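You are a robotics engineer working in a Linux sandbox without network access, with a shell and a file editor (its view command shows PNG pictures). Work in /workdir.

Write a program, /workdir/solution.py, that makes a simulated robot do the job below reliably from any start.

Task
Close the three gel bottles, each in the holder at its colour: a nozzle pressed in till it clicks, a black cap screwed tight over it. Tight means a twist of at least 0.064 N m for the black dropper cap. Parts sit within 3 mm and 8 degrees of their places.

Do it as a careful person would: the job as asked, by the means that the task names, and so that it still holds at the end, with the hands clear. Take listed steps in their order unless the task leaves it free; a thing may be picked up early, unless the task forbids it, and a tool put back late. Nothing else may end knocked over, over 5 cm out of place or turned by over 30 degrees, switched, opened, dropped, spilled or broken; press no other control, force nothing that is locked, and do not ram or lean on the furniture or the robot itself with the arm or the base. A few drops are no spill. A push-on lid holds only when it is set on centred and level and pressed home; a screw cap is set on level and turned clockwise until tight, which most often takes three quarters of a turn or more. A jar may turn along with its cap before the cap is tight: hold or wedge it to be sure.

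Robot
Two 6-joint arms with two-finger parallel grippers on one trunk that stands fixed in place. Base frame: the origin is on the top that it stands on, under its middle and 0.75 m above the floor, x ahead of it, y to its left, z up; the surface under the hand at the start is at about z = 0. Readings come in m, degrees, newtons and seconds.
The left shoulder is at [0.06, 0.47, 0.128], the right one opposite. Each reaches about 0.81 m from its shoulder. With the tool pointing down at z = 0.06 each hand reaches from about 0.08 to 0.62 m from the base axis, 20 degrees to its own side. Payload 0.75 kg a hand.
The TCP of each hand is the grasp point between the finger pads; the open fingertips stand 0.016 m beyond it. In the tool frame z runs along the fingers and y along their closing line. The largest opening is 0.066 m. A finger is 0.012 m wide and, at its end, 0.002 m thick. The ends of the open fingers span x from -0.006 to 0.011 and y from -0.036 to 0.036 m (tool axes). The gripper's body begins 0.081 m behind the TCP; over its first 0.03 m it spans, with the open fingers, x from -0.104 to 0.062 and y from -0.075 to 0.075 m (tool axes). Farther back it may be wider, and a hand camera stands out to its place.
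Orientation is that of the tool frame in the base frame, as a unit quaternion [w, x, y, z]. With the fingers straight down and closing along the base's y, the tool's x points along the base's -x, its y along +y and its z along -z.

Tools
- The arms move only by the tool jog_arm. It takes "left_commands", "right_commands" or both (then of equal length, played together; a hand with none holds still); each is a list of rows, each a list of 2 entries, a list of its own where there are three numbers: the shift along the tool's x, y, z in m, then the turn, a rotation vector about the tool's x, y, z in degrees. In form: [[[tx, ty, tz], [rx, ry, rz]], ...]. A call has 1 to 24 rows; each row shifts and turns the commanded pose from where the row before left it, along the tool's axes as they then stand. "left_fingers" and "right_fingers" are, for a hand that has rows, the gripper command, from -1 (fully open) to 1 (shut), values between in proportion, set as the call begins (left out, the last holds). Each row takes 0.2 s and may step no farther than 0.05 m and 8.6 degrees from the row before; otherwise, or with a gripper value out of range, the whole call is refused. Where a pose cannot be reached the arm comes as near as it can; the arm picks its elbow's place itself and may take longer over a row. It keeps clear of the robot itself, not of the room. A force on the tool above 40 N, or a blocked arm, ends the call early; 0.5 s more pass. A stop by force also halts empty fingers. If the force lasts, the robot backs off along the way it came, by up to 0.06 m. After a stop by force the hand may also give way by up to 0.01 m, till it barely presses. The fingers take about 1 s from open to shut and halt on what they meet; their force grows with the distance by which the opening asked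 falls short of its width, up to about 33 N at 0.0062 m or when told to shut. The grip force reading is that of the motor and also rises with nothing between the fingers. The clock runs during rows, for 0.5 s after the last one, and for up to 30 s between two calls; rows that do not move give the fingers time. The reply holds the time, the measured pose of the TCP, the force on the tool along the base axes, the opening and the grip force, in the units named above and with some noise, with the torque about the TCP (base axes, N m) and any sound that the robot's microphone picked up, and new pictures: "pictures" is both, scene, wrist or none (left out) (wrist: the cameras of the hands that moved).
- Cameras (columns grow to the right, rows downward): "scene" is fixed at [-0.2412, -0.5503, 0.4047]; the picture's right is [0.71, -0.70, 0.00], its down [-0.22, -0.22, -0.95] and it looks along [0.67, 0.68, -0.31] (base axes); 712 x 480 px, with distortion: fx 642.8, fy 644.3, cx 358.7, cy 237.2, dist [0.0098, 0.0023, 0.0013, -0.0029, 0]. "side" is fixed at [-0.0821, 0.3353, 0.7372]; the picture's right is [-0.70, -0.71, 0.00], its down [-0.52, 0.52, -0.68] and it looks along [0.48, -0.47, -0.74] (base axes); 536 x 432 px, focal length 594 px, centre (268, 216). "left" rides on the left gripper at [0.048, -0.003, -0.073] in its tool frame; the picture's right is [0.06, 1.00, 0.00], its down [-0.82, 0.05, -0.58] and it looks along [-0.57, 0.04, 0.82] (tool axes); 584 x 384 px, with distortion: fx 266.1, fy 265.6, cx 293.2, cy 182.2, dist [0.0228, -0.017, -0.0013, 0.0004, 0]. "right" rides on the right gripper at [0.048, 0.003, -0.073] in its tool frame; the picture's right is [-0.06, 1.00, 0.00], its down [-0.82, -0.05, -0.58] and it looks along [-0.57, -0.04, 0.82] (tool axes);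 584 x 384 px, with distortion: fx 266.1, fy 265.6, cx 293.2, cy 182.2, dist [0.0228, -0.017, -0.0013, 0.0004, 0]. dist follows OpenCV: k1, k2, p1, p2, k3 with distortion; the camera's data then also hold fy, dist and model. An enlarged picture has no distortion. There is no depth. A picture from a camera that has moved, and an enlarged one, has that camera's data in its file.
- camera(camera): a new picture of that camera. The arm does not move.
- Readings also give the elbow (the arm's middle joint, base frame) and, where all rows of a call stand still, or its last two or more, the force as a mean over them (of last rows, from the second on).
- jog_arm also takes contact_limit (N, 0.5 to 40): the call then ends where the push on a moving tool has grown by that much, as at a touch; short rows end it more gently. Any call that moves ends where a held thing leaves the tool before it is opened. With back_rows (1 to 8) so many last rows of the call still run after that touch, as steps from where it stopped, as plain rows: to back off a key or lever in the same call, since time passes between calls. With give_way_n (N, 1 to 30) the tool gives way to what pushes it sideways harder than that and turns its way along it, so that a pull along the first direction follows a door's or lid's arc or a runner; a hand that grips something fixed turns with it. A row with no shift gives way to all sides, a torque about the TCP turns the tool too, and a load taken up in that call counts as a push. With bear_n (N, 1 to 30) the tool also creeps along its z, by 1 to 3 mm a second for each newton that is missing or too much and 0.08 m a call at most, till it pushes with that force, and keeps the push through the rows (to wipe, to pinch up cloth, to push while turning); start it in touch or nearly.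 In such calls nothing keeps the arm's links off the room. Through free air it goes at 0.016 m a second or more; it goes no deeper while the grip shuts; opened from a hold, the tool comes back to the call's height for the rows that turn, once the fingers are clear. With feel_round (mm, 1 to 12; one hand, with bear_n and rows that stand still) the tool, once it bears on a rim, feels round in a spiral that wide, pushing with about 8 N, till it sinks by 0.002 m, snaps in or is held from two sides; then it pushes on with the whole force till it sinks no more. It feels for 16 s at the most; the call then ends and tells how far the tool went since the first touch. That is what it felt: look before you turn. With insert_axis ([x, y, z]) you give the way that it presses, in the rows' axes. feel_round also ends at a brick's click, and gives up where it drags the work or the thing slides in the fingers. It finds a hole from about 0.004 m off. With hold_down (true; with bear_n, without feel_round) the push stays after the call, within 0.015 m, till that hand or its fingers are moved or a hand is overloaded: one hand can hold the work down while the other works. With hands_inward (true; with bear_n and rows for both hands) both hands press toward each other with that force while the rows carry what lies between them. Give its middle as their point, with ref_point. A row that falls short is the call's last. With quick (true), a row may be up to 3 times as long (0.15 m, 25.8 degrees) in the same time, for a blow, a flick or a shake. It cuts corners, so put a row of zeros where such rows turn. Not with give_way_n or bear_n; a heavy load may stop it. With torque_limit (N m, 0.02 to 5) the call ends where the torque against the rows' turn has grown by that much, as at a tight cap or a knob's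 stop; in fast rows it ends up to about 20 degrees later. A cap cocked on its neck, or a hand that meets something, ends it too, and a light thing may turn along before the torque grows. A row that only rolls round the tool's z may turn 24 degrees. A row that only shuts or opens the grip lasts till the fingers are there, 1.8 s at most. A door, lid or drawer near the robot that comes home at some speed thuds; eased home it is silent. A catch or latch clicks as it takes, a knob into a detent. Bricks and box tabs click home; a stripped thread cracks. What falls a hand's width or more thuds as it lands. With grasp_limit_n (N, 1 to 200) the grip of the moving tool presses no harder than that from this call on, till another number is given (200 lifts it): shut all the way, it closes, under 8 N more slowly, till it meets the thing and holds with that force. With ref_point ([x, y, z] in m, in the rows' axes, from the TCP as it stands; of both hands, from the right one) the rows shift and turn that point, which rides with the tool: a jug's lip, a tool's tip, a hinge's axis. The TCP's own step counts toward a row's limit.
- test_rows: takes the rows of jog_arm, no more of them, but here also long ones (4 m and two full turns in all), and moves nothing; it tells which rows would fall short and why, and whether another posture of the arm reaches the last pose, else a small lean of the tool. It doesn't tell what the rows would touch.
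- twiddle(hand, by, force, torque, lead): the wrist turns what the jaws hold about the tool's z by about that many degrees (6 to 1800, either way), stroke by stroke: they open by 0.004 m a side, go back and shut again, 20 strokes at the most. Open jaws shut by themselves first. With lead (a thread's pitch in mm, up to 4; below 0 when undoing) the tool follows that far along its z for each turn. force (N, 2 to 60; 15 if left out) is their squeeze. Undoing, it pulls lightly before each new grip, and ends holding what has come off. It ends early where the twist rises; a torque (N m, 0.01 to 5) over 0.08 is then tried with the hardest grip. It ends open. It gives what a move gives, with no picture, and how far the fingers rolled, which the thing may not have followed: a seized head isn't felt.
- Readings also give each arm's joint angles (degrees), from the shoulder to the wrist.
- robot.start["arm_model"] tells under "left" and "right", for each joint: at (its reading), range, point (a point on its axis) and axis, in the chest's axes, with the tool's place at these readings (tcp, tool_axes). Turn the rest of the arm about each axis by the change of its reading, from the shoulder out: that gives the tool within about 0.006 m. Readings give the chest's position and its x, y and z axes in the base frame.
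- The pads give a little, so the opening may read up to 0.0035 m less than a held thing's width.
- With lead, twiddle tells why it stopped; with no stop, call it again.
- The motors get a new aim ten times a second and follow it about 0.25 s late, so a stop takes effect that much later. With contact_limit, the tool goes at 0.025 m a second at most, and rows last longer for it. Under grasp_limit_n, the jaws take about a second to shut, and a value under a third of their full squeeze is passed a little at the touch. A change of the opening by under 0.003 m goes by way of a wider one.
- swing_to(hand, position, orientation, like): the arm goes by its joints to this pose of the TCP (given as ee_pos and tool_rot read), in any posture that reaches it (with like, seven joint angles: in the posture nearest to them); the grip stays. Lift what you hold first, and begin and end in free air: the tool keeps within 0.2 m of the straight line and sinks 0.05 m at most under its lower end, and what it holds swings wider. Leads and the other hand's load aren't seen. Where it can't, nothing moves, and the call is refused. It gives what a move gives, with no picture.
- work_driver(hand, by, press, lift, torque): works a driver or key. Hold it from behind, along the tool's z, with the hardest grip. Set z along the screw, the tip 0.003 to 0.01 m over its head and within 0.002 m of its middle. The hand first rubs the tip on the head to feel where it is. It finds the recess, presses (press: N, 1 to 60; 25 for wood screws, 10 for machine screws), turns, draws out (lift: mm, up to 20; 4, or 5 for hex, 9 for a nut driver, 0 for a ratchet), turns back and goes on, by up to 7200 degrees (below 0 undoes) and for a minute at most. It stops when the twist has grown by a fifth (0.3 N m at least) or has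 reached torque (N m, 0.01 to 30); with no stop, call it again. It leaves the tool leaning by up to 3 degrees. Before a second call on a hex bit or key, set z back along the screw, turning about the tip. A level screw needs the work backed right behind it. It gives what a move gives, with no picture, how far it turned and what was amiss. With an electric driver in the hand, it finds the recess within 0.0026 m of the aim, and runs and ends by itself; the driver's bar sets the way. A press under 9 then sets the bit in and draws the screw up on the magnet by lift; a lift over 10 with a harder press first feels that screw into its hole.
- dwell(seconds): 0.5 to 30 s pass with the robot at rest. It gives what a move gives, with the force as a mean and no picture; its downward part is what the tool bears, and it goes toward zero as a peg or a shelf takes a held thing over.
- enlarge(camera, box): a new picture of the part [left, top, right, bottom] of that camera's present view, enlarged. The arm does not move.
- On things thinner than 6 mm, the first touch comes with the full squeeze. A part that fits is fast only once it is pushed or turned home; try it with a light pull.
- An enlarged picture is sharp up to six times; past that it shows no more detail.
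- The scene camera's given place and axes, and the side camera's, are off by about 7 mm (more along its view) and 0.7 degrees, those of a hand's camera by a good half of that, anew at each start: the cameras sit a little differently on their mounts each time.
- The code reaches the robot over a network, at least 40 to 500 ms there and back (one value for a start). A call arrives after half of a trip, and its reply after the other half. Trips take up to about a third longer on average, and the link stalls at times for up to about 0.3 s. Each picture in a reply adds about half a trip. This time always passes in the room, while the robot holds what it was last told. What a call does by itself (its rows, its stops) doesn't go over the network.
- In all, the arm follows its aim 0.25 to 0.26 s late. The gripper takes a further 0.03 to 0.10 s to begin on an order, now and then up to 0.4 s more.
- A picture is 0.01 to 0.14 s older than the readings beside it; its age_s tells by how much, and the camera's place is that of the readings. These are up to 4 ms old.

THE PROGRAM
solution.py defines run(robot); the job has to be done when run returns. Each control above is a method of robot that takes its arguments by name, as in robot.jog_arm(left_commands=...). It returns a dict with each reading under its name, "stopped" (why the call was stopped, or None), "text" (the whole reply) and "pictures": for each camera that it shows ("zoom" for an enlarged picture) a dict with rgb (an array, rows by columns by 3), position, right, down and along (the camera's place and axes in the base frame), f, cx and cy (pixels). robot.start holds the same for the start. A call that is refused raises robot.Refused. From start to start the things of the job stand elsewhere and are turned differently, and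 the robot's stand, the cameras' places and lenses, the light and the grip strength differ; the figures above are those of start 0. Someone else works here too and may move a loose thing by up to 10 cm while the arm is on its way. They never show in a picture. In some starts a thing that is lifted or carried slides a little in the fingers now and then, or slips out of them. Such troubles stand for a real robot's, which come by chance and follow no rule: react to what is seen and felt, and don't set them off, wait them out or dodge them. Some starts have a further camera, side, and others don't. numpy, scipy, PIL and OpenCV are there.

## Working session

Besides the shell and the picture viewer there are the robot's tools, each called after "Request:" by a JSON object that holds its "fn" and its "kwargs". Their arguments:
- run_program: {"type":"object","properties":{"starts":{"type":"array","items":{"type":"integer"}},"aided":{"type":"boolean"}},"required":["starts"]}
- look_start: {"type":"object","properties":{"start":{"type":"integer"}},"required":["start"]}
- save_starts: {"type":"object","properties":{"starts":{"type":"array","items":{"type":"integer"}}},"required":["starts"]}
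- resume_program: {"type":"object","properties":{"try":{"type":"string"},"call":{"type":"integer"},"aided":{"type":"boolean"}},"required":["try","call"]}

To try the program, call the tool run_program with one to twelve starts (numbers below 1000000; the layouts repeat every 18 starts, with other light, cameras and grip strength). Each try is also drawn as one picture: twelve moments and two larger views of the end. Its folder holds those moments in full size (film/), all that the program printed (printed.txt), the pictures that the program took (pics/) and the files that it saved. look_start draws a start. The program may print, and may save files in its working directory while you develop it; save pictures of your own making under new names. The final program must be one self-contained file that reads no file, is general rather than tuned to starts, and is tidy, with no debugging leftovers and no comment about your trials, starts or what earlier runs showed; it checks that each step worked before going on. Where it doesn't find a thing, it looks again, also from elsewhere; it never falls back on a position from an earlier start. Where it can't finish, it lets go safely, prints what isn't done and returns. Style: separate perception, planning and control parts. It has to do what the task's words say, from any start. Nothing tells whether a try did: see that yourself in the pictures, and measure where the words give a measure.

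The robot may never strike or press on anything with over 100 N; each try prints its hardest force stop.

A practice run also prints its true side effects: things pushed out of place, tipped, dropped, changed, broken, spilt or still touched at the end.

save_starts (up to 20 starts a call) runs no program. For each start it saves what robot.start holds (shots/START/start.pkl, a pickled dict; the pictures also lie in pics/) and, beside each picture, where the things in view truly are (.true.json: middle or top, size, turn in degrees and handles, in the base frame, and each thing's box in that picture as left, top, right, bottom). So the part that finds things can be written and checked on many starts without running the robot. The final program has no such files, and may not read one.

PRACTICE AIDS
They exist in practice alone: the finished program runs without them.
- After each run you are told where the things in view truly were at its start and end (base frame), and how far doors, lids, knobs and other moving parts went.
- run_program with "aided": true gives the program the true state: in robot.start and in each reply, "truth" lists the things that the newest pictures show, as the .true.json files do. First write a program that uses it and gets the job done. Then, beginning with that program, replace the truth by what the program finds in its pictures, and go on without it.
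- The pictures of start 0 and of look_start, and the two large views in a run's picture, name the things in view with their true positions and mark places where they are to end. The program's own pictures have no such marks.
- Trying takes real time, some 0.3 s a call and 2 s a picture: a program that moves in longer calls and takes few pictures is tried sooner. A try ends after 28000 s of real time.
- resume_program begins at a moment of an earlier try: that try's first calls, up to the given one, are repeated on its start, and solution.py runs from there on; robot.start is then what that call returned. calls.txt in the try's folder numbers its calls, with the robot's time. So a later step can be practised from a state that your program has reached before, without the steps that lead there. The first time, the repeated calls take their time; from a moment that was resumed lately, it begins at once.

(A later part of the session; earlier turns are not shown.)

```bash
cd /workdir; cat dev/src/40_control.py dev/src/50_job.py; cat dev/xc.py dev/x2.py dev/x6.py
```

```text
# ======================================================================================
# Control
# ======================================================================================

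STILL = [[0, 0, 0], [0, 0, 0]]


class Trouble(Exception):
    """A step did not work out."""


def paced(chain, path, pace):
    """Joint angles along a path, one set for each row, that start and end gently."""
    poses = chain.pose(path)
    steps = inverse(poses[:-1]) @ poses[1:]
    lengths = np.maximum(np.linalg.norm(steps[:, :3, 3], axis=1) / (35 * MM),
                         np.linalg.norm(turn_vector(steps[:, :3, :3]), axis=1) / (7.5 * DEG))
    marks = np.r_[0, np.cumsum(lengths + 1e-9)]
    for count in itertools.count(1):
        row = np.arange(count)
        strides = np.minimum(pace, np.minimum(0.3 * (row + 1), 0.04 * 2.2 ** np.minimum(count - 1 - row, 5)))
        if strides.sum() >= marks[-1]:
            reached = np.cumsum(strides) * marks[-1] / strides.sum()
            return np.array([np.interp(reached, marks, angles) for angles in path.T]).T


def ramp(start, end, rows):
    return list(np.linspace(start, end, rows + 1)[1:])


class Arm:
    """Drives one arm. Its joints are springs between aim and reading, and friction gives each some play."""

    STIFFNESS = np.array([43, 265, 227, 10, 37, 10.0])      # N m per radian
    SHOULDER, WRIST = [1], [3, 4]

    def __init__(self, robot, side):
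        self.robot, self.side, self.model = robot, side, ArmModel(robot.start, side)
        self.slack = np.zeros(6)
        self.note(robot.start)

    def note(self, reply):
        self.reply, self.opening = reply, reply[f"{self.side}_opening"]
        self.q = self.model.chain.joints(tool_reading(reply, self.side))

    @property
    def pose(self):
        return self.model.pose(self.q)

    @property
    def aims(self):
        return self.q + self.slack

    def lever(self, q):
        return np.linalg.norm((self.model.chain.links(q)[2] - self.model.chain.shoulder)[:2])

    def sag(self, q):
        """How far the joints' aims lead them at the middle of their play."""
        return np.array([0, 0.5 - 2.75 * self.lever(q), -0.55, 0, 0.12, 0]) * DEG

    def play(self, q):
        return np.array([0.15, max(0.3, 1.7 * self.lever(q)), 0.42, 0.2, 0.2, 0.2]) * DEG

    def jog(self, rows, opening=None, **options):
        if opening is not None:
            options[f"{self.side}_fingers"] = float(np.clip(1 - 2 * opening / WIDE_OPEN, -1, 1))
        self.note(self.robot.jog_arm(**{f"{self.side}_commands": rows}, **options))

    def aim(self, aims, **options):
        """Lead the joints' aims from where they are through a list of others."""
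        poses = self.model.chain.pose(np.array([q + self.sag(q) for q in (self.aims, *aims)]))
        rows = [[step[:3, 3].tolist(), (turn_vector(step[:3, :3]) / DEG).tolist()]
                for step in inverse(poses[:-1]) @ poses[1:]]
        for first in range(0, len(rows), 24):
            self.jog(rows[first:first + 24], **options)
            if self.reply["stopped"]:
                self.slack = -self.sag(self.q)
                raise Trouble(f"the {self.side} arm stopped: {self.reply['stopped']}")
        self.slack = aims[-1] - self.q

    def follow(self, *paths, pace=1.0, free=True, **options):
        """Move along joint paths. In free air the joints are known to end at the edge of their play."""
        aims, q, slack = [], self.q, self.slack
        for path in paths:
            for stop in paced(self.model.chain, np.vstack([q, path]), pace):
                q, slack = stop, np.clip(slack + 25 * (stop - q), -self.play(stop), self.play(stop))
                aims.append(q + slack)
        self.aim(aims, **options)
        if free:
            self.slack = slack

    def slide(self, pose, pace=0.3, **options):
        """Move the tool in a straight line."""
        path = straight(self.model, self.pose, pose)
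        if not (joint_room(self.model, path) > 0).all():
            raise Trouble(f"the {self.side} arm cannot reach")
        self.follow(path, pace=pace, **options)

    def relax(self):
        self.aim(ramp(self.aims, self.q, 2))

    def trim(self, point, target, across, up):
        """Bring a point that rides on the tool near a target by short pulses of the wrist and the shoulder."""
        self.relax()
        boost, allowed = np.zeros(6), np.array([across, across, up])
        for _ in range(6):
            here = apply(self.pose, point)
            miss = (target - here) / allowed
            if np.hypot(*miss[:2]) < 1 and abs(miss[2]) < 1:
                break
            slopes = self.model.chain.jacobian(self.model.true_joints(self.q), here) / allowed[:, None]
            for joints in (self.WRIST, self.WRIST + self.SHOULDER):
                step = np.zeros(6)
                step[joints] = np.linalg.lstsq(slopes[:, joints], miss, rcond=None)[0]
                if np.abs(miss - slopes @ step).max() < 0.9:
                    break
            step[np.abs(step) * np.linalg.norm(slopes, axis=0) < 0.4] = 0
            before, beyond = self.q, self.q + step + np.sign(step) * (self.play(self.q) + boost)
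            self.aim([*ramp(self.aims, beyond, 3), beyond, beyond, before + step])
            stuck = np.abs(self.q - before) < 0.3 * np.abs(step)
            boost = stuck * (boost + 0.12 * DEG)

    def lower(self, depth):
        """Sink by the shoulder alone, which keeps the other joints stuck where they are."""
        reach = self.model.chain.jacobian(self.q, self.pose[:3, 3])[2, 1]
        goal = self.aims
        goal[1] = self.q[1] - depth / reach + self.play(self.q)[1]
        self.aim(ramp(self.aims, goal, 4))

    def press(self, force, rows=4):
        """Push straight down on what the tool rests on."""
        torques = -force * self.model.chain.jacobian(self.q, self.pose[:3, 3])[2]
        self.aim(ramp(self.aims, self.q + torques / self.STIFFNESS + np.clip(torques, -1, 1) * self.play(self.q), rows))

    def grip(self, opening, force=200):
        aims = self.aims
        self.jog([STILL], opening, grasp_limit_n=force)
        self.slack = aims - self.q

    def look(self):
        self.aim([self.aims], pictures="wrist")
        return self.model.place(View(self.reply, self.side))


# ======================================================================================
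# The job
# ======================================================================================

# Tool poses of the left hand for the first look around (x, y, z, yaw, tilt); the right hand's mirror them.
SURVEY = [(0.16, 0.38, 0.21, -70, 20), (0.36, 0.38, 0.21, -90, 0), (0.36, 0.22, 0.21, -90, 0),
          (0.38, 0.10, 0.22, 180, 0), (0.16, 0.12, 0.21, -90, -10), (0.12, 0.24, 0.21, -30, 0),
          (0.28, 0.10, 0.23, 0, -10), (0.34, 0.04, 0.21, 90, -10)]
PARKED = (0.24, 0.40, 0.26, 0, 0)


def mirrored(side, x, y, z, yaw, tilt):
    sign = 1 if side == "left" else -1
    return frame(about(2, sign * yaw * DEG) @ DOWN @ about(1, -tilt * DEG), (x, sign * y, z))


class Job:
    def __init__(self, robot):
        self.arms = {side: Arm(robot, side) for side in SIDES}
        self.models = {side: arm.model for side, arm in self.arms.items()}
        self.parked = {side: mirrored(side, *PARKED) for side in SIDES}
        self.scene = None
        self.seated = {colour: [] for colour in COLOURS}

    def room(self, arm, without=()):
        return Room(self.scene, without, [self.parked[side] for side in SIDES if side != arm.side])

    def park(self, arm):
        if np.linalg.norm(arm.pose[:3, 3] - self.parked[arm.side][:3, 3]) > 0.03:
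            self.go(arm, arm.model.joints(self.parked[arm.side]))

    def go(self, arm, q, without=(), load=np.zeros((0, 3)), **options):
        paths = route(arm.model, self.room(arm, without), arm.q, q, arm.opening, load)
        if paths is None:
            raise Trouble(f"no free way for the {arm.side} arm")
        arm.follow(*(path for path in paths if len(path) > 1), **options)

    def take(self, side):
        """One arm, once the other is out of its way."""
        for arm in self.arms.values():
            if arm.side != side:
                self.park(arm)
        return self.arms[side]

    def look_at(self, arm, point, distance, count):
        """Pictures of a point from differing sides."""
        places, ways, costs = viewpoints(arm.model, self.room(arm), point, distance)
        views = []
        while len(views) < count and np.isfinite(costs).any():
            best = (costs + 0.3 * np.abs(places - arm.q).max(1)).argmin()
            costs = costs + 8 * np.maximum(0.6 - np.linalg.norm(ways - ways[best], axis=1), 0)
            costs[best] = np.inf
            self.go(arm, places[best])
            views.append(arm.look())
        return views

    def survey(self):
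        views = []
        for side in SIDES:
            arm = self.take(side)
            for place in SURVEY:
                self.go(arm, arm.model.joints(mirrored(side, *place)))
                views.append(arm.look())
        pairs = holder_dots(views)
        for side in SIDES[::-1]:
            views += self.look_at(self.take(side), pairs[0].holder[:3, 3] + UP * HOLDER_TOP, 0.25, 2)
        self.scene = Calibration(self.models, views).solve()
        for kind, colour, count in [(BOTTLE, colour, 1) for colour in COLOURS] + [(CAP, None, 3), (NOZZLE, None, 3)]:
            self.scene.parts += find_parts(kind, colour, count, views, self.scene)
        return views
def d6(a, b):
    d = difference(a, b); return np.r_[d[:3] * 1000, d[3:] / DEG]
def state(arm, tag):
    r = arm.reply; s = arm.side
    say(f'{arm.robot.n:3d} {tag}', 'pos', arm.pose[:3, 3] * 1000, 'F', r[s + '_force'], 'T', r[s + '_wrist_torque'][2], 'op', round(arm.opening * 1000, 1), 'gf', r[s + '_grasp_force'], 'slack', arm.slack / DEG, [l for l in r['text'].split('\n') if not l.startswith(('left_', 'right_', 'clock', 'chest', 'left joints', 'right joints'))])
def pick(job, part, move, force):
    arm = job.take(move.side); kind = part.kind; grip = grip_pose(kind, np.array(move.slant))
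    part.pose = part.pose @ frame(about(2, move.spin)); floor = part.pose[2, 3]
    job.go(arm, arm.model.joints(backed_off(part.pose @ grip)))
    p = stand(part, [arm.look()], floor); say('hover refit', d6(p.pose, part.pose), p.score); part.pose = p.pose
    arm.grip(ready_opening(kind)); point = UP * GRIP_DEPTH
    arm.slide(part.pose @ grip); say('slide err', d6(arm.pose, part.pose @ grip), arm.robot.n)
    p = stand(part, [arm.look()], floor); say('near refit', d6(p.pose, part.pose), p.score); part.pose = p.pose
    arm.trim(point, apply(part.pose @ grip, point), .8 * MM, 1.2 * MM); say('trim err', d6(arm.pose, part.pose @ grip), arm.robot.n)
    held = inverse(arm.pose) @ part.pose
    arm.grip(0, force); state(arm, 'shut'); held[1, 3] = 0
    arm.slide(shifted(arm.pose, UP * HOVER))
    return arm, held
def in_hand(arm, part, held, v):
    p = refine(replace(part, pose=held), [v.moved(arm.model.mount)], np.diag(np.array([1 * MM, 0.5 * MM, 1 * MM, 0.5 * DEG, 3 * DEG, 1 * DEG]) ** -2.0))
    say('in hand', d6(p.pose, held), round(p.score, 2), p.pose[:3, 3] * 1000); return p.pose
def truth(robot, word):
    for t in robot.last.get('truth', []):
        if word in t['name']: say('   truth', t)
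def d6(a, b):
    d = difference(a, b); return np.r_[d[:3] * 1000, d[3:] / DEG]
def state(arm, tag):
    r = arm.reply; s = arm.side
    say(f'{arm.robot.n:3d} {tag}', 'pos', arm.pose[:3, 3] * 1000, 'F', r[s + '_force'], 'T', r[s + '_wrist_torque'], 'op', round(arm.opening * 1000, 1), 'gf', r[s + '_grasp_force'], [l for l in r['text'].split('\n') if not l.startswith(('left', 'right', 'clock', 'chest'))])
def pick(job, part, move, force):
    arm = job.take(move.side); kind = part.kind; grip = grip_pose(kind, np.array(move.slant))
    part.pose = part.pose @ frame(about(2, move.spin)); floor = part.pose[2, 3]
    job.go(arm, arm.model.joints(backed_off(part.pose @ grip)))
    p = stand(part, [arm.look()], floor); say('hover refit', d6(p.pose, part.pose), p.score); part.pose = p.pose
    arm.grip(ready_opening(kind)); state(arm, 'ready')
    arm.reach(part.pose @ grip); say('reach err', d6(arm.pose, part.pose @ grip), arm.robot.n)
    p = stand(part, [arm.look()], floor); say('near refit', d6(p.pose, part.pose), p.score); part.pose = p.pose
    arm.reach(part.pose @ grip); say('reach err', d6(arm.pose, part.pose @ grip), arm.robot.n)
    arm.grip(0, force); state(arm, 'shut')
    held = inverse(arm.pose) @ part.pose
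    arm.slide(shifted(arm.pose, UP * HOVER)); state(arm, 'lifted')
    return arm, held
def in_hand(arm, part, held, v):
    p = refine(replace(part, pose=held), [v.moved(arm.model.mount)], np.diag(np.array([1 * MM, 0.5 * MM, 1 * MM, 0.5 * DEG, 3 * DEG, 1 * DEG]) ** -2.0))
    say('in hand', d6(p.pose, held), p.score, p.pose[:3, 3] * 1000); return p.pose
def bottle(job, part):
    seat = job.scene.pocket(part.colour)
    move = Planner(job.models, job.scene, part, seat, [], job.parked).next_move(); say(part, move.side, move.cost, move.last)
    arm, held = pick(job, part, move, 20)
    held = in_hand(arm, part, held, arm.look())
    load = apply(held, BOTTLE.solid.corners[:, ::4].reshape(-1, 3)); rel = inverse(job.scene.holder) @ move.target
    job.go(arm, arm.model.joints(shifted(move.target, UP * HOVER) @ inverse(held)), [part], load)
    for h in (0.026, None):
        v = arm.look(); held = in_hand(arm, part, held, v); part.pose = v.tool @ held
        v = v.without(h for p in job.scene.parts for h in part_hulls(p))
        H = fit_fixture('holder', job.scene.holder, [v], np.array([3, 2, 1, .5]) * MM); say('holder', d6(H, job.scene.holder), fixture_score('holder', H, [v])); job.scene.holder = H
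        T = shifted(H @ rel, UP * 0.026) @ inverse(held)
        arm.reach(T, point=held[:3, 3]); say('reach err', d6(arm.pose @ held, T @ held), arm.robot.n)
    for h in (0.015, 0.004, 0.002, 0, -0.002, -0.004):
        arm.slide(shifted(H @ rel, UP * h) @ inverse(held), pace=0.15); state(arm, f'down {h}'); say('   ', d6(arm.pose @ held, H @ rel))
    held = in_hand(arm, part, held, arm.look())
    arm.grip(ready_opening(BOTTLE)); state(arm, 'open')
    arm.slide(backed_off(arm.pose)); part.pose = H @ rel
    p = refine(part, [arm.look().without(holder_hulls(H)[:0])], spread(2 * MM, 2 * DEG)); say('placed', d6(p.pose, part.pose), p.score)
    arm.grip(WIDE_OPEN); job.seated[part.colour].append(part)
def run(robot):
    robot = Proxy(robot); job = restore('/workdir/runs/008_start227/ck_survey.pkl', robot)
    for part in [p for p in job.scene.parts if p.kind is BOTTLE]: bottle(job, part)
    checkpoint(job, robot, 'bottles')
def d6(a, b):
    d = difference(a, b); return np.r_[d[:3] * 1000, d[3:] / DEG]
def state(arm, tag):
    r = arm.reply; s = arm.side
    say(f'{arm.robot.n:3d} {tag}', 'pos', arm.pose[:3, 3] * 1000, 'F', r[s + '_force'], 'T', r[s + '_wrist_torque'][2], 'op', round(arm.opening * 1000, 1), 'gf', r[s + '_grasp_force'], 'slack', arm.slack / DEG, [l for l in r['text'].split('\n') if not l.startswith(('left_', 'right_', 'clock', 'chest', 'left joints', 'right joints'))])
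def pick(job, part, move, force):
    arm = job.take(move.side); kind = part.kind; grip = grip_pose(kind, np.array(move.slant))
    part.pose = part.pose @ frame(about(2, move.spin)); floor = part.pose[2, 3]
    job.go(arm, arm.model.joints(backed_off(part.pose @ grip)))
    p = stand(part, [arm.look()], floor); say('hover refit', d6(p.pose, part.pose), p.score); part.pose = p.pose
    arm.grip(ready_opening(kind)); point = UP * GRIP_DEPTH
    arm.slide(part.pose @ grip); say('slide err', d6(arm.pose, part.pose @ grip), arm.robot.n)
    p = stand(part, [arm.look()], floor); say('near refit', d6(p.pose, part.pose), p.score); part.pose = p.pose
    arm.trim(point, apply(part.pose @ grip, point), .8 * MM, 1.2 * MM); say('trim err', d6(arm.pose, part.pose @ grip), arm.robot.n)
    held = inverse(arm.pose) @ part.pose
    arm.grip(0, force); state(arm, 'shut'); held[1, 3] = 0
    arm.slide(shifted(arm.pose, UP * HOVER))
    return arm, held
def in_hand(arm, part, held, v):
    p = refine(replace(part, pose=held), [v.moved(arm.model.mount)], np.diag(np.array([1 * MM, 0.5 * MM, 1 * MM, 0.5 * DEG, 3 * DEG, 1 * DEG]) ** -2.0))
    say('in hand', d6(p.pose, held), round(p.score, 2), p.pose[:3, 3] * 1000); return p.pose
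def truth(robot, word):
    for t in robot.last.get('truth', []):
        if word in t['name']: say('   truth', t)
def nozzle(job, part, colour):
    bottle = job.seated[colour][0]; bottle.pose[2, 3] = POCKET_FLOOR
    move = Planner(job.models, job.scene, part, shifted(bottle.pose, UP * .067), [bottle], job.parked).next_move(); say(part, move.side, move.cost, move.last)
    arm, held = pick(job, part, move, 200)
    load = apply(held, NOZZLE.solid.corners[:, ::4].reshape(-1, 3))
    job.go(arm, arm.model.joints(shifted(move.target, UP * .04) @ inverse(held)), [part], load); say('go err', d6(arm.pose @ held, shifted(move.target, UP * .04)))
    v = arm.look(); part.pose = v.tool @ held
    b = stand(bottle, [v.without(part_hulls(part))], POCKET_FLOOR); say('bottle', d6(b.pose, bottle.pose), b.score); bottle.pose = b.pose
    T = frame(move.target[:3, :3], apply(bottle.pose, UP * (.067 + .013)))
    arm.slide(T @ inverse(held)); say('slide err', d6(arm.pose @ held, T))
    arm.trim(held[:3, 3], T[:3, 3], .5 * MM, 1.5 * MM); rel = lambda: say('    foot', (apply(arm.pose, held[:3, 3]) - apply(bottle.pose, UP * .067)) * 1000, 'lean', round(lean(arm.pose @ held) / DEG, 1), arm.robot.n); rel()
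    arm.lower(.007); rel()
    for f in (5, 12, 18, 22):
        arm.press(f); state(arm, f'press {f}'); rel()
        if 'snap' in arm.reply['text']: break
    arm.press(1); rel()
    arm.grip(ready_opening(NOZZLE))
    arm.slide(backed_off(arm.pose, .03)); part.pose = shifted(bottle.pose, UP * .067)
    arm.grip(WIDE_OPEN); job.seated[colour].append(part)
def cap(job, part, colour, mode):
    bottle = job.seated[colour][0]
    move = Planner(job.models, job.scene, part, shifted(bottle.pose, UP * .062), job.seated[colour], job.parked).next_move(); say(part, move.side, move.cost, move.last)
    arm, held = pick(job, part, move, 20)
    held = in_hand(arm, part, held, arm.look())
    load = apply(held, CAP.solid.corners[:, ::4].reshape(-1, 3))
    q = arm.model.joints(shifted(move.target, UP * .06) @ inverse(held))
    if mode != 1: q[5] = -arm.model.chain.sign * 160 * DEG
    move.target = shifted(level_frame(*move.target[:3, 3], heading(arm.model.pose(q) @ held)), 0)
    job.go(arm, q, [part], load)
    v = arm.look(); held = in_hand(arm, part, held, v); part.pose = v.tool @ held
    b = stand(bottle, [v.without(part_hulls(part) + part_hulls(job.seated[colour][1]))], POCKET_FLOOR); say('bottle', d6(b.pose, bottle.pose), b.score); bottle.pose = b.pose
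    T = frame(move.target[:3, :3], apply(bottle.pose, UP * (.062 + .028)))
    rel = lambda: say('    foot', (apply(arm.pose, held[:3, 3]) - apply(bottle.pose, UP * .062)) * 1000, 'lean', round(lean(arm.pose @ held) / DEG, 1), 'q6', round(arm.q[5] / DEG, 1), arm.robot.n)
    arm.slide(T @ inverse(held)); rel()
    arm.trim(held[:3, 3], T[:3, 3], .6 * MM, 2 * MM); rel()
    arm.slide(shifted(T, -UP * .008) @ inverse(held), pace=.1); rel()
    arm.trim(held[:3, 3], T[:3, 3] - UP * .008, .6 * MM, 2 * MM); rel()
    arm.lower(.007); rel()
    for f in (2, 3, 4, 4): arm.press(f); state(arm, f'press {f}'); rel()
    arm.look(); truth(arm.robot, 'cap')
    if mode == 1:
        r = arm.robot.twiddle(hand=arm.side, by=900, force=15, torque=.1, lead=3); arm.note(r); arm.slack = np.zeros(6); state(arm, 'twiddle'); rel()
    else:
        sign = arm.model.chain.sign
        for stroke in range(3):
            tight = False
            for k in range(16):
                g = arm.aims; g[5] += sign * 20 * DEG; arm.aim(ramp(arm.aims, g, 3))
                say(arm.robot.n, 'roll', round(arm.q[5] / DEG), 'lag', round(sign * arm.slack[5] / DEG, 2), 'T', arm.reply[arm.side + '_wrist_torque'][2], 'foot', (apply(arm.pose, held[:3, 3]) - apply(bottle.pose, UP * .062)) * 1000, arm.reply.get('heard', ''))
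                if k % 4 == 3: arm.press(3)
                if sign * arm.slack[5] > (1.2 if mode == 0 else 5) * DEG: tight = True; break
            arm.look(); truth(arm.robot, 'cap'); truth(arm.robot, 'holder')
            arm.relax(); arm.grip(ready_opening(CAP))
            if tight: break
            q = arm.q.copy(); q[5] = -sign * 160 * DEG; arm.follow(between(arm.q, q)); arm.grip(0, 20); arm.press(3)
    arm.slide(backed_off(arm.pose, .045)); part.pose = shifted(bottle.pose, UP * .062)
    p = refine(part, [arm.look()], spread(1 * MM, 2 * DEG, 4 * MM)); say('placed', d6(p.pose, part.pose), p.score); truth(arm.robot, 'cap')
    arm.grip(WIDE_OPEN); job.seated[colour].append(part)
def run(robot):
    robot = Proxy(robot); job = restore('/workdir/runs/009_start227/ck_bottles.pkl', robot)
    for part, colour in zip([p for p in job.scene.parts if p.kind is NOZZLE], COLOURS): nozzle(job, part, colour)
    checkpoint(job, robot, 'nozzles')
    for mode, (part, colour) in enumerate(zip([p for p in job.scene.parts if p.kind is CAP], COLOURS)): cap(job, part, colour, mode)
```

```bash
cd /workdir; cat dev/harness.py dev/off.py dev/build.py; ls runs; du -sh runs; df -h /workdir | tail -1; nproc; free -m
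```

```text
# ---------------------------------------------------------------- development harness
import pickle, os, time, json, traceback, glob
np.set_printoptions(precision=2, suppress=True, linewidth=170)
KINDS = {k.name: k for k in (BOTTLE, NOZZLE, CAP)}
LOG = open('log.txt', 'w')
def say(*a):
    print(*a, file=LOG, flush=True)
class Proxy:
    def __init__(self, robot, n0=0):
        self.robot, self.start, self.Refused, self.n = robot, robot.start, robot.Refused, n0
        self.f = open('log.pkl', 'wb'); self.truth = {}; self.keep('start', {}, robot.start)
    def keep(self, name, kw, r):
        slim = dict(r)
        if r.get('pictures'):
            slim['pictures'] = {c: dict(p, rgb=cv2.imencode('.png', np.asarray(p['rgb'], np.uint8), [cv2.IMWRITE_PNG_COMPRESSION, 1])[1]) for c, p in r['pictures'].items()}
        pickle.dump((self.n, name, kw, slim), self.f); self.f.flush(); self.last = r
    def __getattr__(self, name):
        def call(**kw):
            r = getattr(self.robot, name)(**kw); self.n += 1; self.keep(name, kw, r); return r
        return call
class Pick(pickle.Pickler):
    def persistent_id(self, o):
        if isinstance(o, Kind): return ('kind', o.name)
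        if isinstance(o, Proxy): return ('robot', 0)
        if isinstance(o, type) and globals().get(o.__name__) is o and o.__module__ == Kind.__module__: return ('class', o.__name__)
    def reducer_override(self, o):
        if type(o).__module__ == Kind.__module__ and not isinstance(o, type):
            return copy.copyreg._reconstructor if False else __import__('copyreg')._reconstructor, (type(o), object, None), o.__dict__
        return NotImplemented
def checkpoint(job, robot, tag):
    with open(f'ck_{tag}.pkl', 'wb') as f: Pick(f).dump((robot.n, job))
    say('checkpoint', tag, 'call', robot.n, 'clock', robot.last.get('clock'), 'cpu', round(time.process_time()))
def restore(path, robot):
    class Un(pickle.Unpickler):
        def persistent_load(self, p):
            return KINDS[p[1]] if p[0] == 'kind' else robot if p[0] == 'robot' else globals()[p[1]]
    n, job = Un(open(path, 'rb')).load()
    if robot is not None: robot.n = n
    return job
def read_log(path):
    out = []
    with open(path, 'rb') as f:
        while True:
            try: n, name, kw, r = pickle.load(f)
            except (EOFError, pickle.UnpicklingError): return out
            out.append((n, name, kw, r))
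def unpack(r):
    return dict(r, pictures={c: dict(p, rgb=cv2.imdecode(p['rgb'], 1)) for c, p in r['pictures'].items()})
import sys,pickle,glob,time; sys.path.insert(0,'/workdir/dev')
from sol import *
def crop(v,p,size=200,span=None,draw=True):
    c=v.project(p.middle); half=(span or p.kind.length*.75)*v.scale(p.middle); k=size/2/half
    A=np.array([[k,0,size/2-k*c[0]],[0,k,size/2-k*c[1]]]); im=cv2.warpAffine(v.image,A,(size,size),flags=cv2.INTER_CUBIC).clip(0,255).astype(np.uint8)
    for p in ([p] if draw is True else draw or []):
        E=part_edges(p)(v,p.pose); px,n=v.edge_pixels(p.pose,E)
        for i in range(len(px)):
            a,w=support(v,p.pose,E[[i]],.4e-3)[:,0]; u=px[i]*k+A[:,2]
            col=(0,0,255) if w==0 else (0,255,0) if a/w>.5 else (255,255,0) if a/w>0 else (255,0,255)
            cv2.circle(im,(int(u[0]*16),int(u[1]*16)),16,col,-1,cv2.LINE_AA,4)
    return im
def sheet(ims,cols,name='/workdir/dev/m.png',scale=1):
    ims=[np.clip(i,0,255).astype(np.uint8) for i in ims]
    while len(ims)%cols: ims.append(ims[0]*0)
    im=np.vstack([np.hstack(ims[i:i+cols]) for i in range(0,len(ims),cols)])[...,::-1]
    cv2.imwrite(name,cv2.resize(im,None,fx=scale,fy=scale,interpolation=cv2.INTER_AREA))
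def views_of(L,models,lo=1,hi=10**9):
    out=[]
    for n,name,kw,r in L:
        if lo<=n<=hi and name!='start' and 'clock' in r:
            for s in SIDES:
                if s in r.get('pictures',{}):
                    v=View(unpack(r),s); v.n=n; v.truth=r.get('truth'); out.append(models[s].place(v) if models else v)
    return out
def truths(L):
    T={}
    for n,name,kw,r in L:
        for t in r.get('truth') or []: T.setdefault((t['name'],tuple(np.round(t['centre'],2))),t)
    return list(T.values())
import glob,sys
def source(): return ''.join(open(f).read() for f in sorted(glob.glob('/workdir/dev/src/*.py')))
if __name__=='__main__':
    H=open('/workdir/dev/harness.py').read()
    open('/workdir/dev/sol.py','w').write(source()+H.replace("LOG = open('log.txt', 'w')","LOG = None"))
    if len(sys.argv)>1:
        open('/workdir/solution.py','w').write(source()+(H+open(sys.argv[1]).read() if sys.argv[1]!='final' else ''))
002_start0
004_start0
004_start17
004_start4
005_start6
006_start108
006_start109
006_start110
006_start111
006_start112
006_start113
006_start114
006_start115
006_start116
006_start117
006_start118
006_start119
007_start120
007_start121
007_start122
007_start123
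007_start124
007_start125
008_start216
008_start227
008_start230
009_start227
010_start227
010_start233
011_start216
011_start227
011_start230
011_start233
012_start216
012_start227
012_start230
012_start233
013_start227
014_start227
746M	runs
/dev/vda        252G  2.4G   79G   3% /
2
               total        used        free      shared  buff/cache   available
Mem:            3987         261        3829          13          40        3725
Swap:              0           0           0
```

View /workdir/start0/pics/000_scene.png

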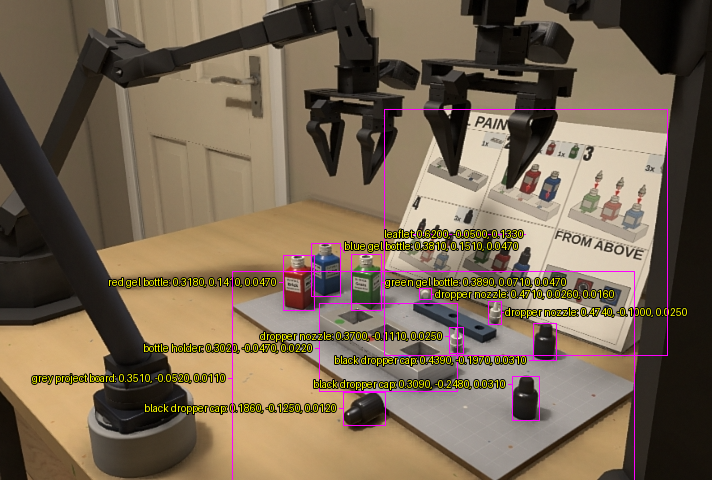

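View /workdir/start0/pics/000_left.png

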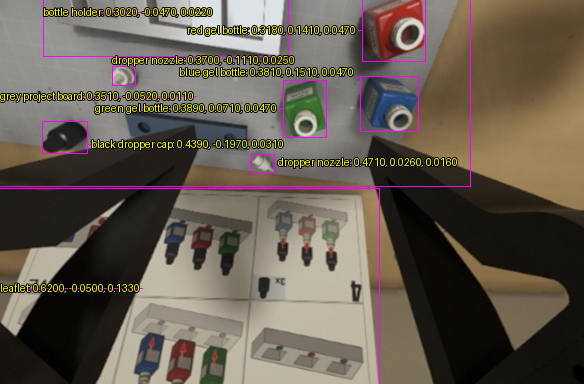

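```bash
cd /workdir; ls runs/014_start227 runs/014_start227/pics | head -60; cut -c1-200 runs/014_start227/log.txt | head -150; cat dev/t_plan.py dev/t_parts.py
```

```text
runs/014_start227:
calls.txt
ck_nozzles.pkl
film
film.png
log.pkl
log.txt
pics
printed.txt
solution.py

runs/014_start227/pics:
204_right.json
204_right.png
208_right.json
208_right.png
214_right.json
214_right.png
231_left.json
231_left.png
234_left.json
234_left.png
242_left.json
242_left.png
262_right.json
262_right.png
265_right.json
265_right.png
277_right.json
277_right.png
295_right.json
295_right.png
298_right.json
298_right.png
305_right.json
305_right.png
308_right.json
308_right.png
321_right.json
321_right.png
343_right.json
343_right.png
371_right.json
371_right.png
385_right.json
385_right.png
389_right.json
389_right.png
393_right.json
393_right.png
396_right.json
396_right.png
401_right.json
401_right.png
403_right.json
403_right.png
421_right.json
421_right.png
425_right.json
425_right.png
nozzle right 3.393499249116582 True
hover refit [-0.45 -0.76  0.02  0.    0.    1.91] 0.8448466321019559
slide err [-0.28 -0.82  1.07  0.12  0.13  0.13] 171
near refit [ 0.21  0.59  0.03  0.    0.   -0.89] 0.7401524450134879
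trim err [ 0.36 -0.18  0.24 -0.04  0.18  1.1 ] 174
175 shut pos [391.07   0.33  41.4 ] F [9.8, 13.2, 3.1] T -0.02 op 12.6 gf 29.0 slack [-0.04  0.04 -0.3  -0.    0.45 -0.01] []
go err [-0.09 -0.03 -0.36 -0.15 -0.65  0.17]
bottle [ 0.15  0.01 -0.01  0.    0.   -0.88] 0.8038106938369577
slide err [-3.02 -0.48 -2.34 -0.11  0.33 -0.07]
    foot [ 0.46 -0.   14.23] lean 0.8 182
    foot [ 0.68 -0.43  8.63] lean 1.4 183
184 press 5 pos [235.2   28.78 118.18] F [-2.2, -2.2, 3.4] T -0.01 op 12.4 gf 29.2 slack [-0.01  1.06  0.95 -0.09 -0.26  0.09] []
    foot [ 0.63 -0.99  5.64] lean 1.8 184
185 press 12 pos [234.6   28.89 114.77] F [0.4, 5.1, 12.9] T 0.01 op 12.5 gf 28.9 slack [-0.11  1.9   1.34 -0.22 -0.16  0.05] []
    foot [ 0.04 -1.1   2.26] lean 2.2 185
186 press 18 pos [234.39  29.29 110.15] F [-3.7, -5.7, 15.9] T -0.03 op 12.5 gf 28.7 slack [-0.1   2.13  2.36 -0.31 -0.71  0.06] ['heard: snap']
    foot [-0.2  -1.09 -2.31] lean 3.0 186
    foot [-0.41 -1.58 -1.8 ] lean 3.1 187
nozzle left 1.3023141803788174 True
hover refit [-0.32 -0.1   0.02  0.    0.    9.7 ] 0.8330411047626223
slide err [-2.77 -0.31 -0.61  0.25  0.42 -0.44] 195
near refit [ 0.24 -0.31  0.03  0.    0.    8.91] 0.7241299288172142
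trim err [ 0.37  0.19  0.47  0.05 -0.47 -8.47] 199
200 shut pos [392.22  44.05  42.69] F [4.0, -7.0, 0.2] T -0.03 op 12.4 gf 28.6 slack [-0.   -0.   -0.05  0.1   0.26 -0.13] []
go err [-0.72 -0.3  -0.04  0.   -0.39  0.12]
bottle [ 0.67 -1.01 -0.01  0.    0.    0.74] 0.7561840677024129
slide err [ 0.17  0.81 -1.3   0.44  0.29  0.06]
    foot [ 1.16 -0.95 12.48] lean 0.7 211
    foot [ 0.41 -0.63  7.38] lean 0.7 212
213 press 5 pos [174.02  33.37 118.42] F [0.9, -2.8, 11.2] T -0.01 op 12.4 gf 28.6 slack [-0.03  1.11  0.66  0.03  0.14 -0.04] []
    foot [ 0.2  -0.35  5.58] lean 0.7 213
214 press 12 pos [173.82  33.77 113.7 ] F [1.1, -6.1, 15.9] T 0.03 op 12.4 gf 29.0 slack [-0.02  1.68  0.77  0.04  0.68 -0.03] ['heard: snap']
    foot [-0.    0.14  0.87] lean 0.7 214
    foot [0.1  0.14 0.87] lean 0.7 215
nozzle right 1.7276938804103623 True
hover refit [-0.65  0.05  0.01  0.    0.   -3.87] 0.6463496038143327
slide err [-2.54 -1.53 -0.03 -0.25  0.63 -0.18] 223
near refit [-0.38 -0.57 -0.    0.    0.   -2.56] 0.09881513308298272
trim err [ 1.16  0.25  1.86 -0.74  0.06  2.2 ] 231
232 shut pos [438.05 -52.51  41.55] F [1.0, 0.1, -1.0] T 0.03 op 12.5 gf 29.2 slack [ 0.02 -0.    0.4   0.06 -0.21 -0.04] []
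go err [ 0.73  0.45  5.84  0.42 -0.25 -0.05]
bottle [-0.78 -0.78 -0.02  0.    0.   -1.04] 0.8161402357263154
slide err [-0.79  0.08 -2.99 -0.34  0.04 -0.07]
    foot [ 0.58  1.24 14.77] lean 0.3 243
    foot [0.46 0.18 6.66] lean 0.8 244
245 press 5 pos [295.49  18.85 118.73] F [0.2, 1.4, 12.8] T -0.03 op 12.5 gf 29.1 slack [-0.01  1.43  0.55 -0.2   0.04  0.09] []
    foot [ 0.   -0.35  4.56] lean 1.0 245
246 press 12 pos [295.69  18.85 114.03] F [1.4, 2.1, 17.6] T 0.0 op 12.5 gf 28.8 slack [-0.05  1.92  1.17 -0.26  0.08  0.04] ['heard: snap']
    foot [ 0.21 -0.57 -0.11] lean 1.4 246
    foot [ 0.3  -0.27 -0.01] lean 1.4 247
checkpoint nozzles call 250 clock 428.1 cpu 6
cap right 0.6648937163564922 True
hover refit [ 0.14  0.06 -0.01  0.    0.   -4.7 ] 0.9214825398428234
slide err [ 0.44 -0.61 -0.36 -0.11 -0.15  0.56] 254
near refit [  0.09   0.09   0.15   0.     0.   -18.99] 0.7022480561442634
trim err [ 0.32  0.2  -1.02  0.24 -0.19 18.11] 258
259 shut pos [ 350.47 -137.02   31.98] F [2.0, 3.2, -0.2] T 0.01 op 25.1 gf 16.9 slack [ 0.03  0.03 -0.08 -0.04  0.19 -0.2 ] []
in hand [ 0.75  0.07 -1.96 -0.13 -1.15 -0.13] 0.9 [ 1.23  0.07 20.62]
in hand [ 0.02  0.02 -0.4   0.02 -0.54 -0.08] 0.9 [ 1.25  0.08 20.22]
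bottle [-0.38 -2.01  0.01  0.    0.    0.11] 0.8862582529007859
    foot [-0.85 -0.64 27.15] lean 0.3 q6 -159.9 265
    foot [ 0.15  0.13 27.59] lean 0.1 q6 -159.9 268
    foot [ 0.16  0.12 20.19] lean 0.1 q6 -159.9 269
    foot [ 0.47 -0.28 20.68] lean 0.3 q6 -159.7 270
    foot [ 0.4  -0.01 10.73] lean 1.0 q6 -159.7 271
272 press 2 pos [231.86  24.09 105.42] F [-3.6, -9.3, 1.4] T 0.03 op 25.1 gf 17.4 slack [-0.07  0.81  0.45 -0.05  0.1  -0.28] []
    foot [-0.13  0.53  8.22] lean 1.1 q6 -159.4 272
273 press 3 pos [232.15  24.99 105.02] F [-2.9, -8.8, 5.0] T -0.03 op 25.1 gf 17.1 slack [-0.    0.98  0.95 -0.07 -0.1  -0.16] []
    foot [0.16 1.43 7.81] lean 1.1 q6 -159.3 273
274 press 4 pos [232.15  25.19 104.91] F [-1.1, -3.2, 7.7] T 0.04 op 25.1 gf 17.8 slack [-0.04  1.08  1.16 -0.02 -0.4  -0.41] []
    foot [0.17 1.54 7.71] lean 1.4 q6 -158.8 274
275 press 4 pos [232.25  25.49 104.92] F [-1.2, -4.5, 8.4] T -0.01 op 25.1 gf 17.0 slack [-0.06  1.12  1.11  0.07 -0.33 -0.23] []
    foot [0.3  1.77 7.71] lean 1.6 q6 -158.6 275
   truth {'name': 'black dropper cap', 'centre': [0.113, -0.091, 0.022], 'size': [0.026, 0.025, 0.043], 'yaw': 55.0, 'tilt': 0, 'foot_top_z': [0.0, 0.043]}
   truth {'name': 'black dropper cap', 'centre': [0.279, -0.181, 0.031], 'size': [0.026, 0.025, 0.043], 'yaw': 87.0, 'tilt': 0, 'foot_top_z': [0.009, 0.052]}
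   truth {'name': 'black dropper cap', 'centre': [0.231, 0.027, 0.104], 'size': [0.026, 0.025, 0.043], 'yaw': -177.0, 'tilt': 0, 'foot_top_z': [0.082, 0.126]}
277 roll -139 lag 0.11 T 0.04 foot [0.49 1.74 7.53] 
278 roll -119 lag -0.07 T -0.02 foot [0.23 1.7  7.35] 
279 roll -99 lag -0.02 T 0.02 foot [0.18 1.44 7.14] 
280 roll -79 lag 0.03 T 0.0 foot [-0.08  0.92  7.14] 
282 roll -59 lag -0.0 T 0.06 foot [-0.26  0.66  6.95] 
283 roll -39 lag 0.07 T 0.06 foot [-0.63  0.55  6.85] 
284 roll -19 lag 0.1 T 0.04 foot [-0.99  0.49  6.83] 
285 roll 1 lag -0.22 T 0.03 foot [-1.07  0.82  6.64] 
287 roll 22 lag -0.25 T 0.01 foot [-1.4   1.17  6.44] 
288 roll 41 lag -0.12 T 0.02 foot [-1.42  1.41  6.35] 
289 roll 61 lag -0.04 T -0.01 foot [-1.41  1.47  6.22] 
290 roll 81 lag -0.03 T 0.05 foot [-1.49  1.74  6.11] 
292 roll 101 lag -0.04 T 0.06 foot [-0.9   1.7   5.81] 
293 roll 122 lag -0.25 T 0.0 foot [-0.42  1.77  5.5 ] 
294 roll 142 lag -0.32 T 0.05 foot [-0.16  1.75  5.13] 
295 roll 162 lag -0.25 T 0.04 foot [-0.17  2.22  5.02] 
   truth {'name': 'black dropper cap', 'centre': [0.113, -0.091, 0.022], 'size': [0.026, 0.025, 0.043], 'yaw': 55.0, 'tilt': 0, 'foot_top_z': [0.0, 0.043]}
   truth {'name': 'black dropper cap', 'centre': [0.279, -0.181, 0.031], 'size': [0.026, 0.025, 0.043], 'yaw': 87.0, 'tilt': 0, 'foot_top_z': [0.009, 0.052]}
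   truth {'name': 'black dropper cap', 'centre': [0.231, 0.027, 0.102], 'size': [0.026, 0.025, 0.043], 'yaw': -136.0, 'tilt': 0, 'foot_top_z': [0.08, 0.123]}
   truth {'name': 'bottle holder', 'centre': [0.23, 0.023, 0.022], 'size': [0.192, 0.064, 0.026], 'yaw': -10.0, 'tilt': 0, 'foot_top_z': [0.009, 0.035]}
304 roll -140 lag 0.28 T -0.02 foot [0.73 2.04 6.19] 
305 roll -120 lag 0.11 T 0.01 foot [0.88 1.64 6.1 ] 
306 roll -100 lag 0.29 T 0.03 foot [1.28 1.01 5.81] 
307 roll -80 lag 0.3 T -0.01 foot [1.31 0.24 5.61] 
309 roll -61 lag 0.35 T 0.03 foot [ 0.85 -0.22  5.22] 
310 roll -40 lag 0.3 T 0.04 foot [-0.02 -0.66  4.82] 
311 roll -21 lag 0.43 T 0.01 foot [-1.   -1.09  4.79] 
312 roll -1 lag 0.48 T 0.01 foot [-1.56 -0.3   4.37] 
314 roll 19 lag 0.3 T 0.0 foot [-2.21 -0.26  4.06] 
315 roll 39 lag 0.59 T 0.02 foot [-2.93  0.45  4.04] 
316 roll 59 lag 0.55 T 0.02 foot [-3.36  1.2   3.93] 
317 roll 79 lag 0.17 T 0.0 foot [-3.44  1.81  3.72] 
319 roll 99 lag 0.11 T 0.03 foot [-3.29  2.06  3.71] 
320 roll 119 lag 0.08 T -0.01 foot [-1.33  2.17  3.14] 
321 roll 139 lag 0.42 T 0.08 foot [-1.39  2.07  3.13] 
322 roll 159 lag 0.31 T 0.03 foot [-1.04  2.24  2.94] 
   truth {'name': 'black dropper cap', 'centre': [0.113, -0.091, 0.022], 'size': [0.026, 0.025, 0.043], 'yaw': 55.0, 'tilt': 0, 'foot_top_z': [0.0, 0.043]}
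   truth {'name': 'black dropper cap', 'centre': [0.279, -0.181, 0.031], 'size': [0.026, 0.025, 0.043], 'yaw': 87.0, 'tilt': 0, 'foot_top_z': [0.009, 0.052]}
   truth {'name': 'black dropper cap', 'centre': [0.229, 0.025, 0.1], 'size': [0.026, 0.025, 0.043], 'yaw': -89.0, 'tilt': 1, 'foot_top_z': [0.078, 0.122]}
   truth {'name': 'bottle holder', 'centre': [0.23, 0.022, 0.022], 'size': [0.192, 0.064, 0.026], 'yaw': -10.0, 'tilt': 0, 'foot_top_z': [0.009, 0.035]}
331 roll -141 lag 0.55 T 0.03 foot [-0.56  1.3   4.08] 
332 roll -121 lag 0.46 T 0.05 foot [-0.66  1.13  3.92] 
333 roll -101 lag 0.38 T 0.03 foot [-0.89  0.67  3.83] 
334 roll -81 lag 1.05 T 0.12 foot [-0.84  0.43  3.73] 
336 roll -63 lag 1.75 T 0.32 foot [-1.43  0.74  3.26] 
   truth {'name': 'black dropper cap', 'centre': [0.113, -0.091, 0.022], 'size': [0.026, 0.025, 0.043], 'yaw': 55.0, 'tilt': 0, 'foot_top_z': [0.0, 0.043]}
   truth {'name': 'black dropper cap', 'centre': [0.279, -0.181, 0.031], 'size': [0.026, 0.025, 0.043], 'yaw': 87.0, 'tilt': 0, 'foot_top_z': [0.009, 0.052]}
   truth {'name': 'black dropper cap', 'centre': [0.23, 0.025, 0.099], 'size': [0.026, 0.025, 0.043], 'yaw': -179.0, 'tilt': 1, 'foot_top_z': [0.078, 0.121]}
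   truth {'name': 'bottle holder', 'centre': [0.23, 0.022, 0.022], 'size': [0.192, 0.064, 0.026], 'yaw': -10.0, 'tilt': 0, 'foot_top_z': [0.009, 0.035]}
placed [ 2.21 -2.1   8.21 -0.41 -0.45 -1.01] 0.6684252327728769
   truth {'name': 'black dropper cap', 'centre': [0.113, -0.091, 0.022], 'size': [0.026, 0.025, 0.043], 'yaw': 55.0, 'tilt': 0, 'foot_top_z': [0.0, 0.043]}
   truth {'name': 'black dropper cap', 'centre': [0.279, -0.181, 0.031], 'size': [0.026, 0.025, 0.043], 'yaw': 87.0, 'tilt': 0, 'foot_top_z': [0.009, 0.052]}
   truth {'name': 'black dropper cap', 'centre': [0.231, 0.026, 0.099], 'size': [0.026, 0.025, 0.043], 'yaw': -179.0, 'tilt': 0, 'foot_top_z': [0.078, 0.121]}
cap right 0.6063328388058458 True
hover refit [ 0.26 -0.21  0.    0.    0.   -3.36] 0.8253111379555415
slide err [ 1.44  0.29  0.08 -0.12  0.06  0.18] 346
near refit [ 0.26 -0.    0.08  0.    0.    9.38] 0.6936213753652516
trim err [-0.42  0.53 -0.15 -0.14  0.55 -9.98] 349
350 shut pos [ 281.84 -180.58   32.77] F [-2.0, -2.4, -1.2] T -0.01 op 24.3 gf 17.5 slack [-0.02  0.02  0.03 -0.17 -0.16  0.13] []
in hand [ 0.67 -0.09 -1.19 -0.01 -0.6   0.08] 0.89 [ 0.6  -0.09 22.25]
in hand [ 0.15  0.07 -0.47 -0.17 -0.64 -0.02] 0.89 [ 0.75 -0.02 21.78]
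bottle [-0.62  1.56 -0.    0.    0.   -1.48] 0.845223897340956
    foot [-1.74  0.72 28.18] lean 0.2 q6 7.3 355
    foot [-0.37 -0.2  28.4 ] lean 0.7 q6 7.5 357
    foot [ 0.32  0.44 20.37] lean 0.1 q6 7.2 358
    foot [-0.33 -0.15 19.55] lean 0.3 q6 7.1 365
    foot [-0.38 -0.04 15.53] lean 0.5 q6 7.1 366
367 press 2 pos [172.77  38.94 113.85] F [-0.2, -0.9, 6.4] T 0.01 op 24.3 gf 15.3 slack [ 0.01  1.05  0.45 -0.1  -0.16 -0.09] []
    foot [-0.38 -0.4  15.13] lean 0.6 q6 7.2 367
368 press 3 pos [172.76  39.14 113.75] F [2.4, 5.2, 10.4] T 0.02 op 24.3 gf 15.7 slack [ 0.03  1.25  0.54 -0.24  0.07  0.13] []
    foot [-0.41 -0.17 15.02] lean 0.6 q6 7.1 368
369 press 4 pos [172.68  38.05 106.73] F [0.1, -0.6, 3.6] T -0.03 op 24.3 gf 15.4 slack [-0.06  0.78  0.36 -0.02  0.09 -0.39] []
    foot [-0.49 -1.57  8.03] lean 1.2 q6 7.4 369
370 press 4 pos [172.48  38.25 106.02] F [0.5, -1.1, 10.3] T 0.01 op 24.3 gf 14.9 slack [-0.02  1.31  0.66 -0.21  0.04 -0.33] []
import sys,pickle,glob,time,json; sys.path.insert(0,'/workdir/dev')
from sol import *
np.set_printoptions(precision=3,suppress=True,linewidth=170)
C=pickle.load(open('dev/t_cal.pkl','rb')); F=sorted(C); KINDS={k.name:k for k in (BOTTLE,NOZZLE,CAP)}
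for i in map(int,sys.argv[1:]):
    models,_,sc=C[F[i]]; sc.parts=[Part(KINDS[k],c,p,s) for k,c,p,s in pickle.load(open(f'dev/parts_{i}.pkl','rb'))]
    sc.parts=[p for p in sc.parts if p.middle[1]>-.45]
    parked={s:frame(DOWN,(.24,g*.4,.26)) for s,g in zip(SIDES,(1,-1))}; out=[]; t0=time.process_time(); stack={c:[] for c in COLOURS}
    for kind,z in ((BOTTLE,0),(NOZZLE,.067),(CAP,.062)):
        for c,p in zip(COLOURS,[p for p in sc.parts if p.kind is kind]):
            c=p.colour or c; seat=shifted(sc.pocket(c),UP*z); txt=kind.name[0]+':'
            for n in range(4):
                m=Planner(models,sc,p,seat,stack[c],parked).next_move()
                if m is None: txt+='NONE'; break
                a=p.pose@frame(about(2,m.spin))@grip_pose(kind,np.array(m.slant)); b=m.target@grip_pose(kind,np.array(m.slant)); M=models[m.side]
                load=apply(inverse(grip_pose(kind,np.array(m.slant))),kind.solid.corners[:,::4].reshape(-1,3))
                r=route(M,Room(sc,[p]),M.joints(shifted(a,UP*HOVER)),M.joints(shifted(b,UP*HOVER)),kind.width,load)
                txt+=f"{m.side[0]}{m.cost:.1f}"+(f"/{m.slant/DEG:.0f}>{lean(m.target)/DEG:.0f}" if not m.last else '')+('' if r else 'NOROUTE')+','
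                p.pose=m.target if lean(m.target)>.5 else level_frame(*m.target[:3,3],heading(m.target))
                if m.last: break
            p.pose=seat; stack[c].append(p); out.append(txt)
    print(F[i][14:17],' '.join(out),round(time.process_time()-t0),flush=True)
import sys,pickle,glob,time; sys.path.insert(0,'/workdir/dev')
from t_cal import *
C=pickle.load(open('dev/t_cal.pkl','rb')); F=sorted(C)
def get(f):
    _,views,truth=load(f); models,poses,sc=C[f]
    for v,P in zip(views,poses): models[v.side].place(v); v.pose=P
    return models,views,sc,truth
def gauge(sc,truth):
    t=[t for t in truth if 'board' in t['name']][0]; h=[t for t in truth if 'holder' in t['name']][0]
    return level_frame(*t['centre'][:2],0,t['yaw']*DEG)@inverse(sc.board)
def report(parts,truth,G):
    out=[]
    for t in truth:
        if not any(k in t['name'] for k in('gel','nozzle','cap')): continue
        c=[p for p in parts if p.kind.name in t['name'] and (p.colour or '') in t['name']]
        p=min(c,key=lambda p:np.linalg.norm(apply(G@p.pose,UP*p.kind.length/2)-t['centre']),default=None)
        e=(apply(G@p.pose,UP*p.kind.length/2)-t['centre'])*1000 if p else np.ones(3)*999
        bad=np.linalg.norm(e)>4 or abs(lean(p.pose)/DEG-t['tilt'])>5
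        out.append(f"{t['name'].split()[-1][0]}{p.score if p else 0:.2f}"+(f"/{t['tilt']}:{lean(p.pose)/DEG if p else 0:.0f}" if t['tilt'] or bad else '')+(f" BAD{e.round(0)}" if bad else ''))
    return ' '.join(out)
if __name__=='__main__':
    res={}
    for i in map(int,sys.argv[1:]):
        f=F[i]; models,views,sc,truth=get(f); t0=time.process_time()
        for kind,col,n in [(BOTTLE,c,1) for c in COLOURS]+[(CAP,None,3),(NOZZLE,None,3)]: sc.parts+=find_parts(kind,col,n,views,sc)
        print(i,report(sc.parts,truth,gauge(sc,truth)),'t',round(time.process_time()-t0,1),flush=True)
        pickle.dump([(p.kind.name,p.colour,p.pose,p.score) for p in sc.parts],open(f'dev/parts_{i}.pkl','wb'))
```

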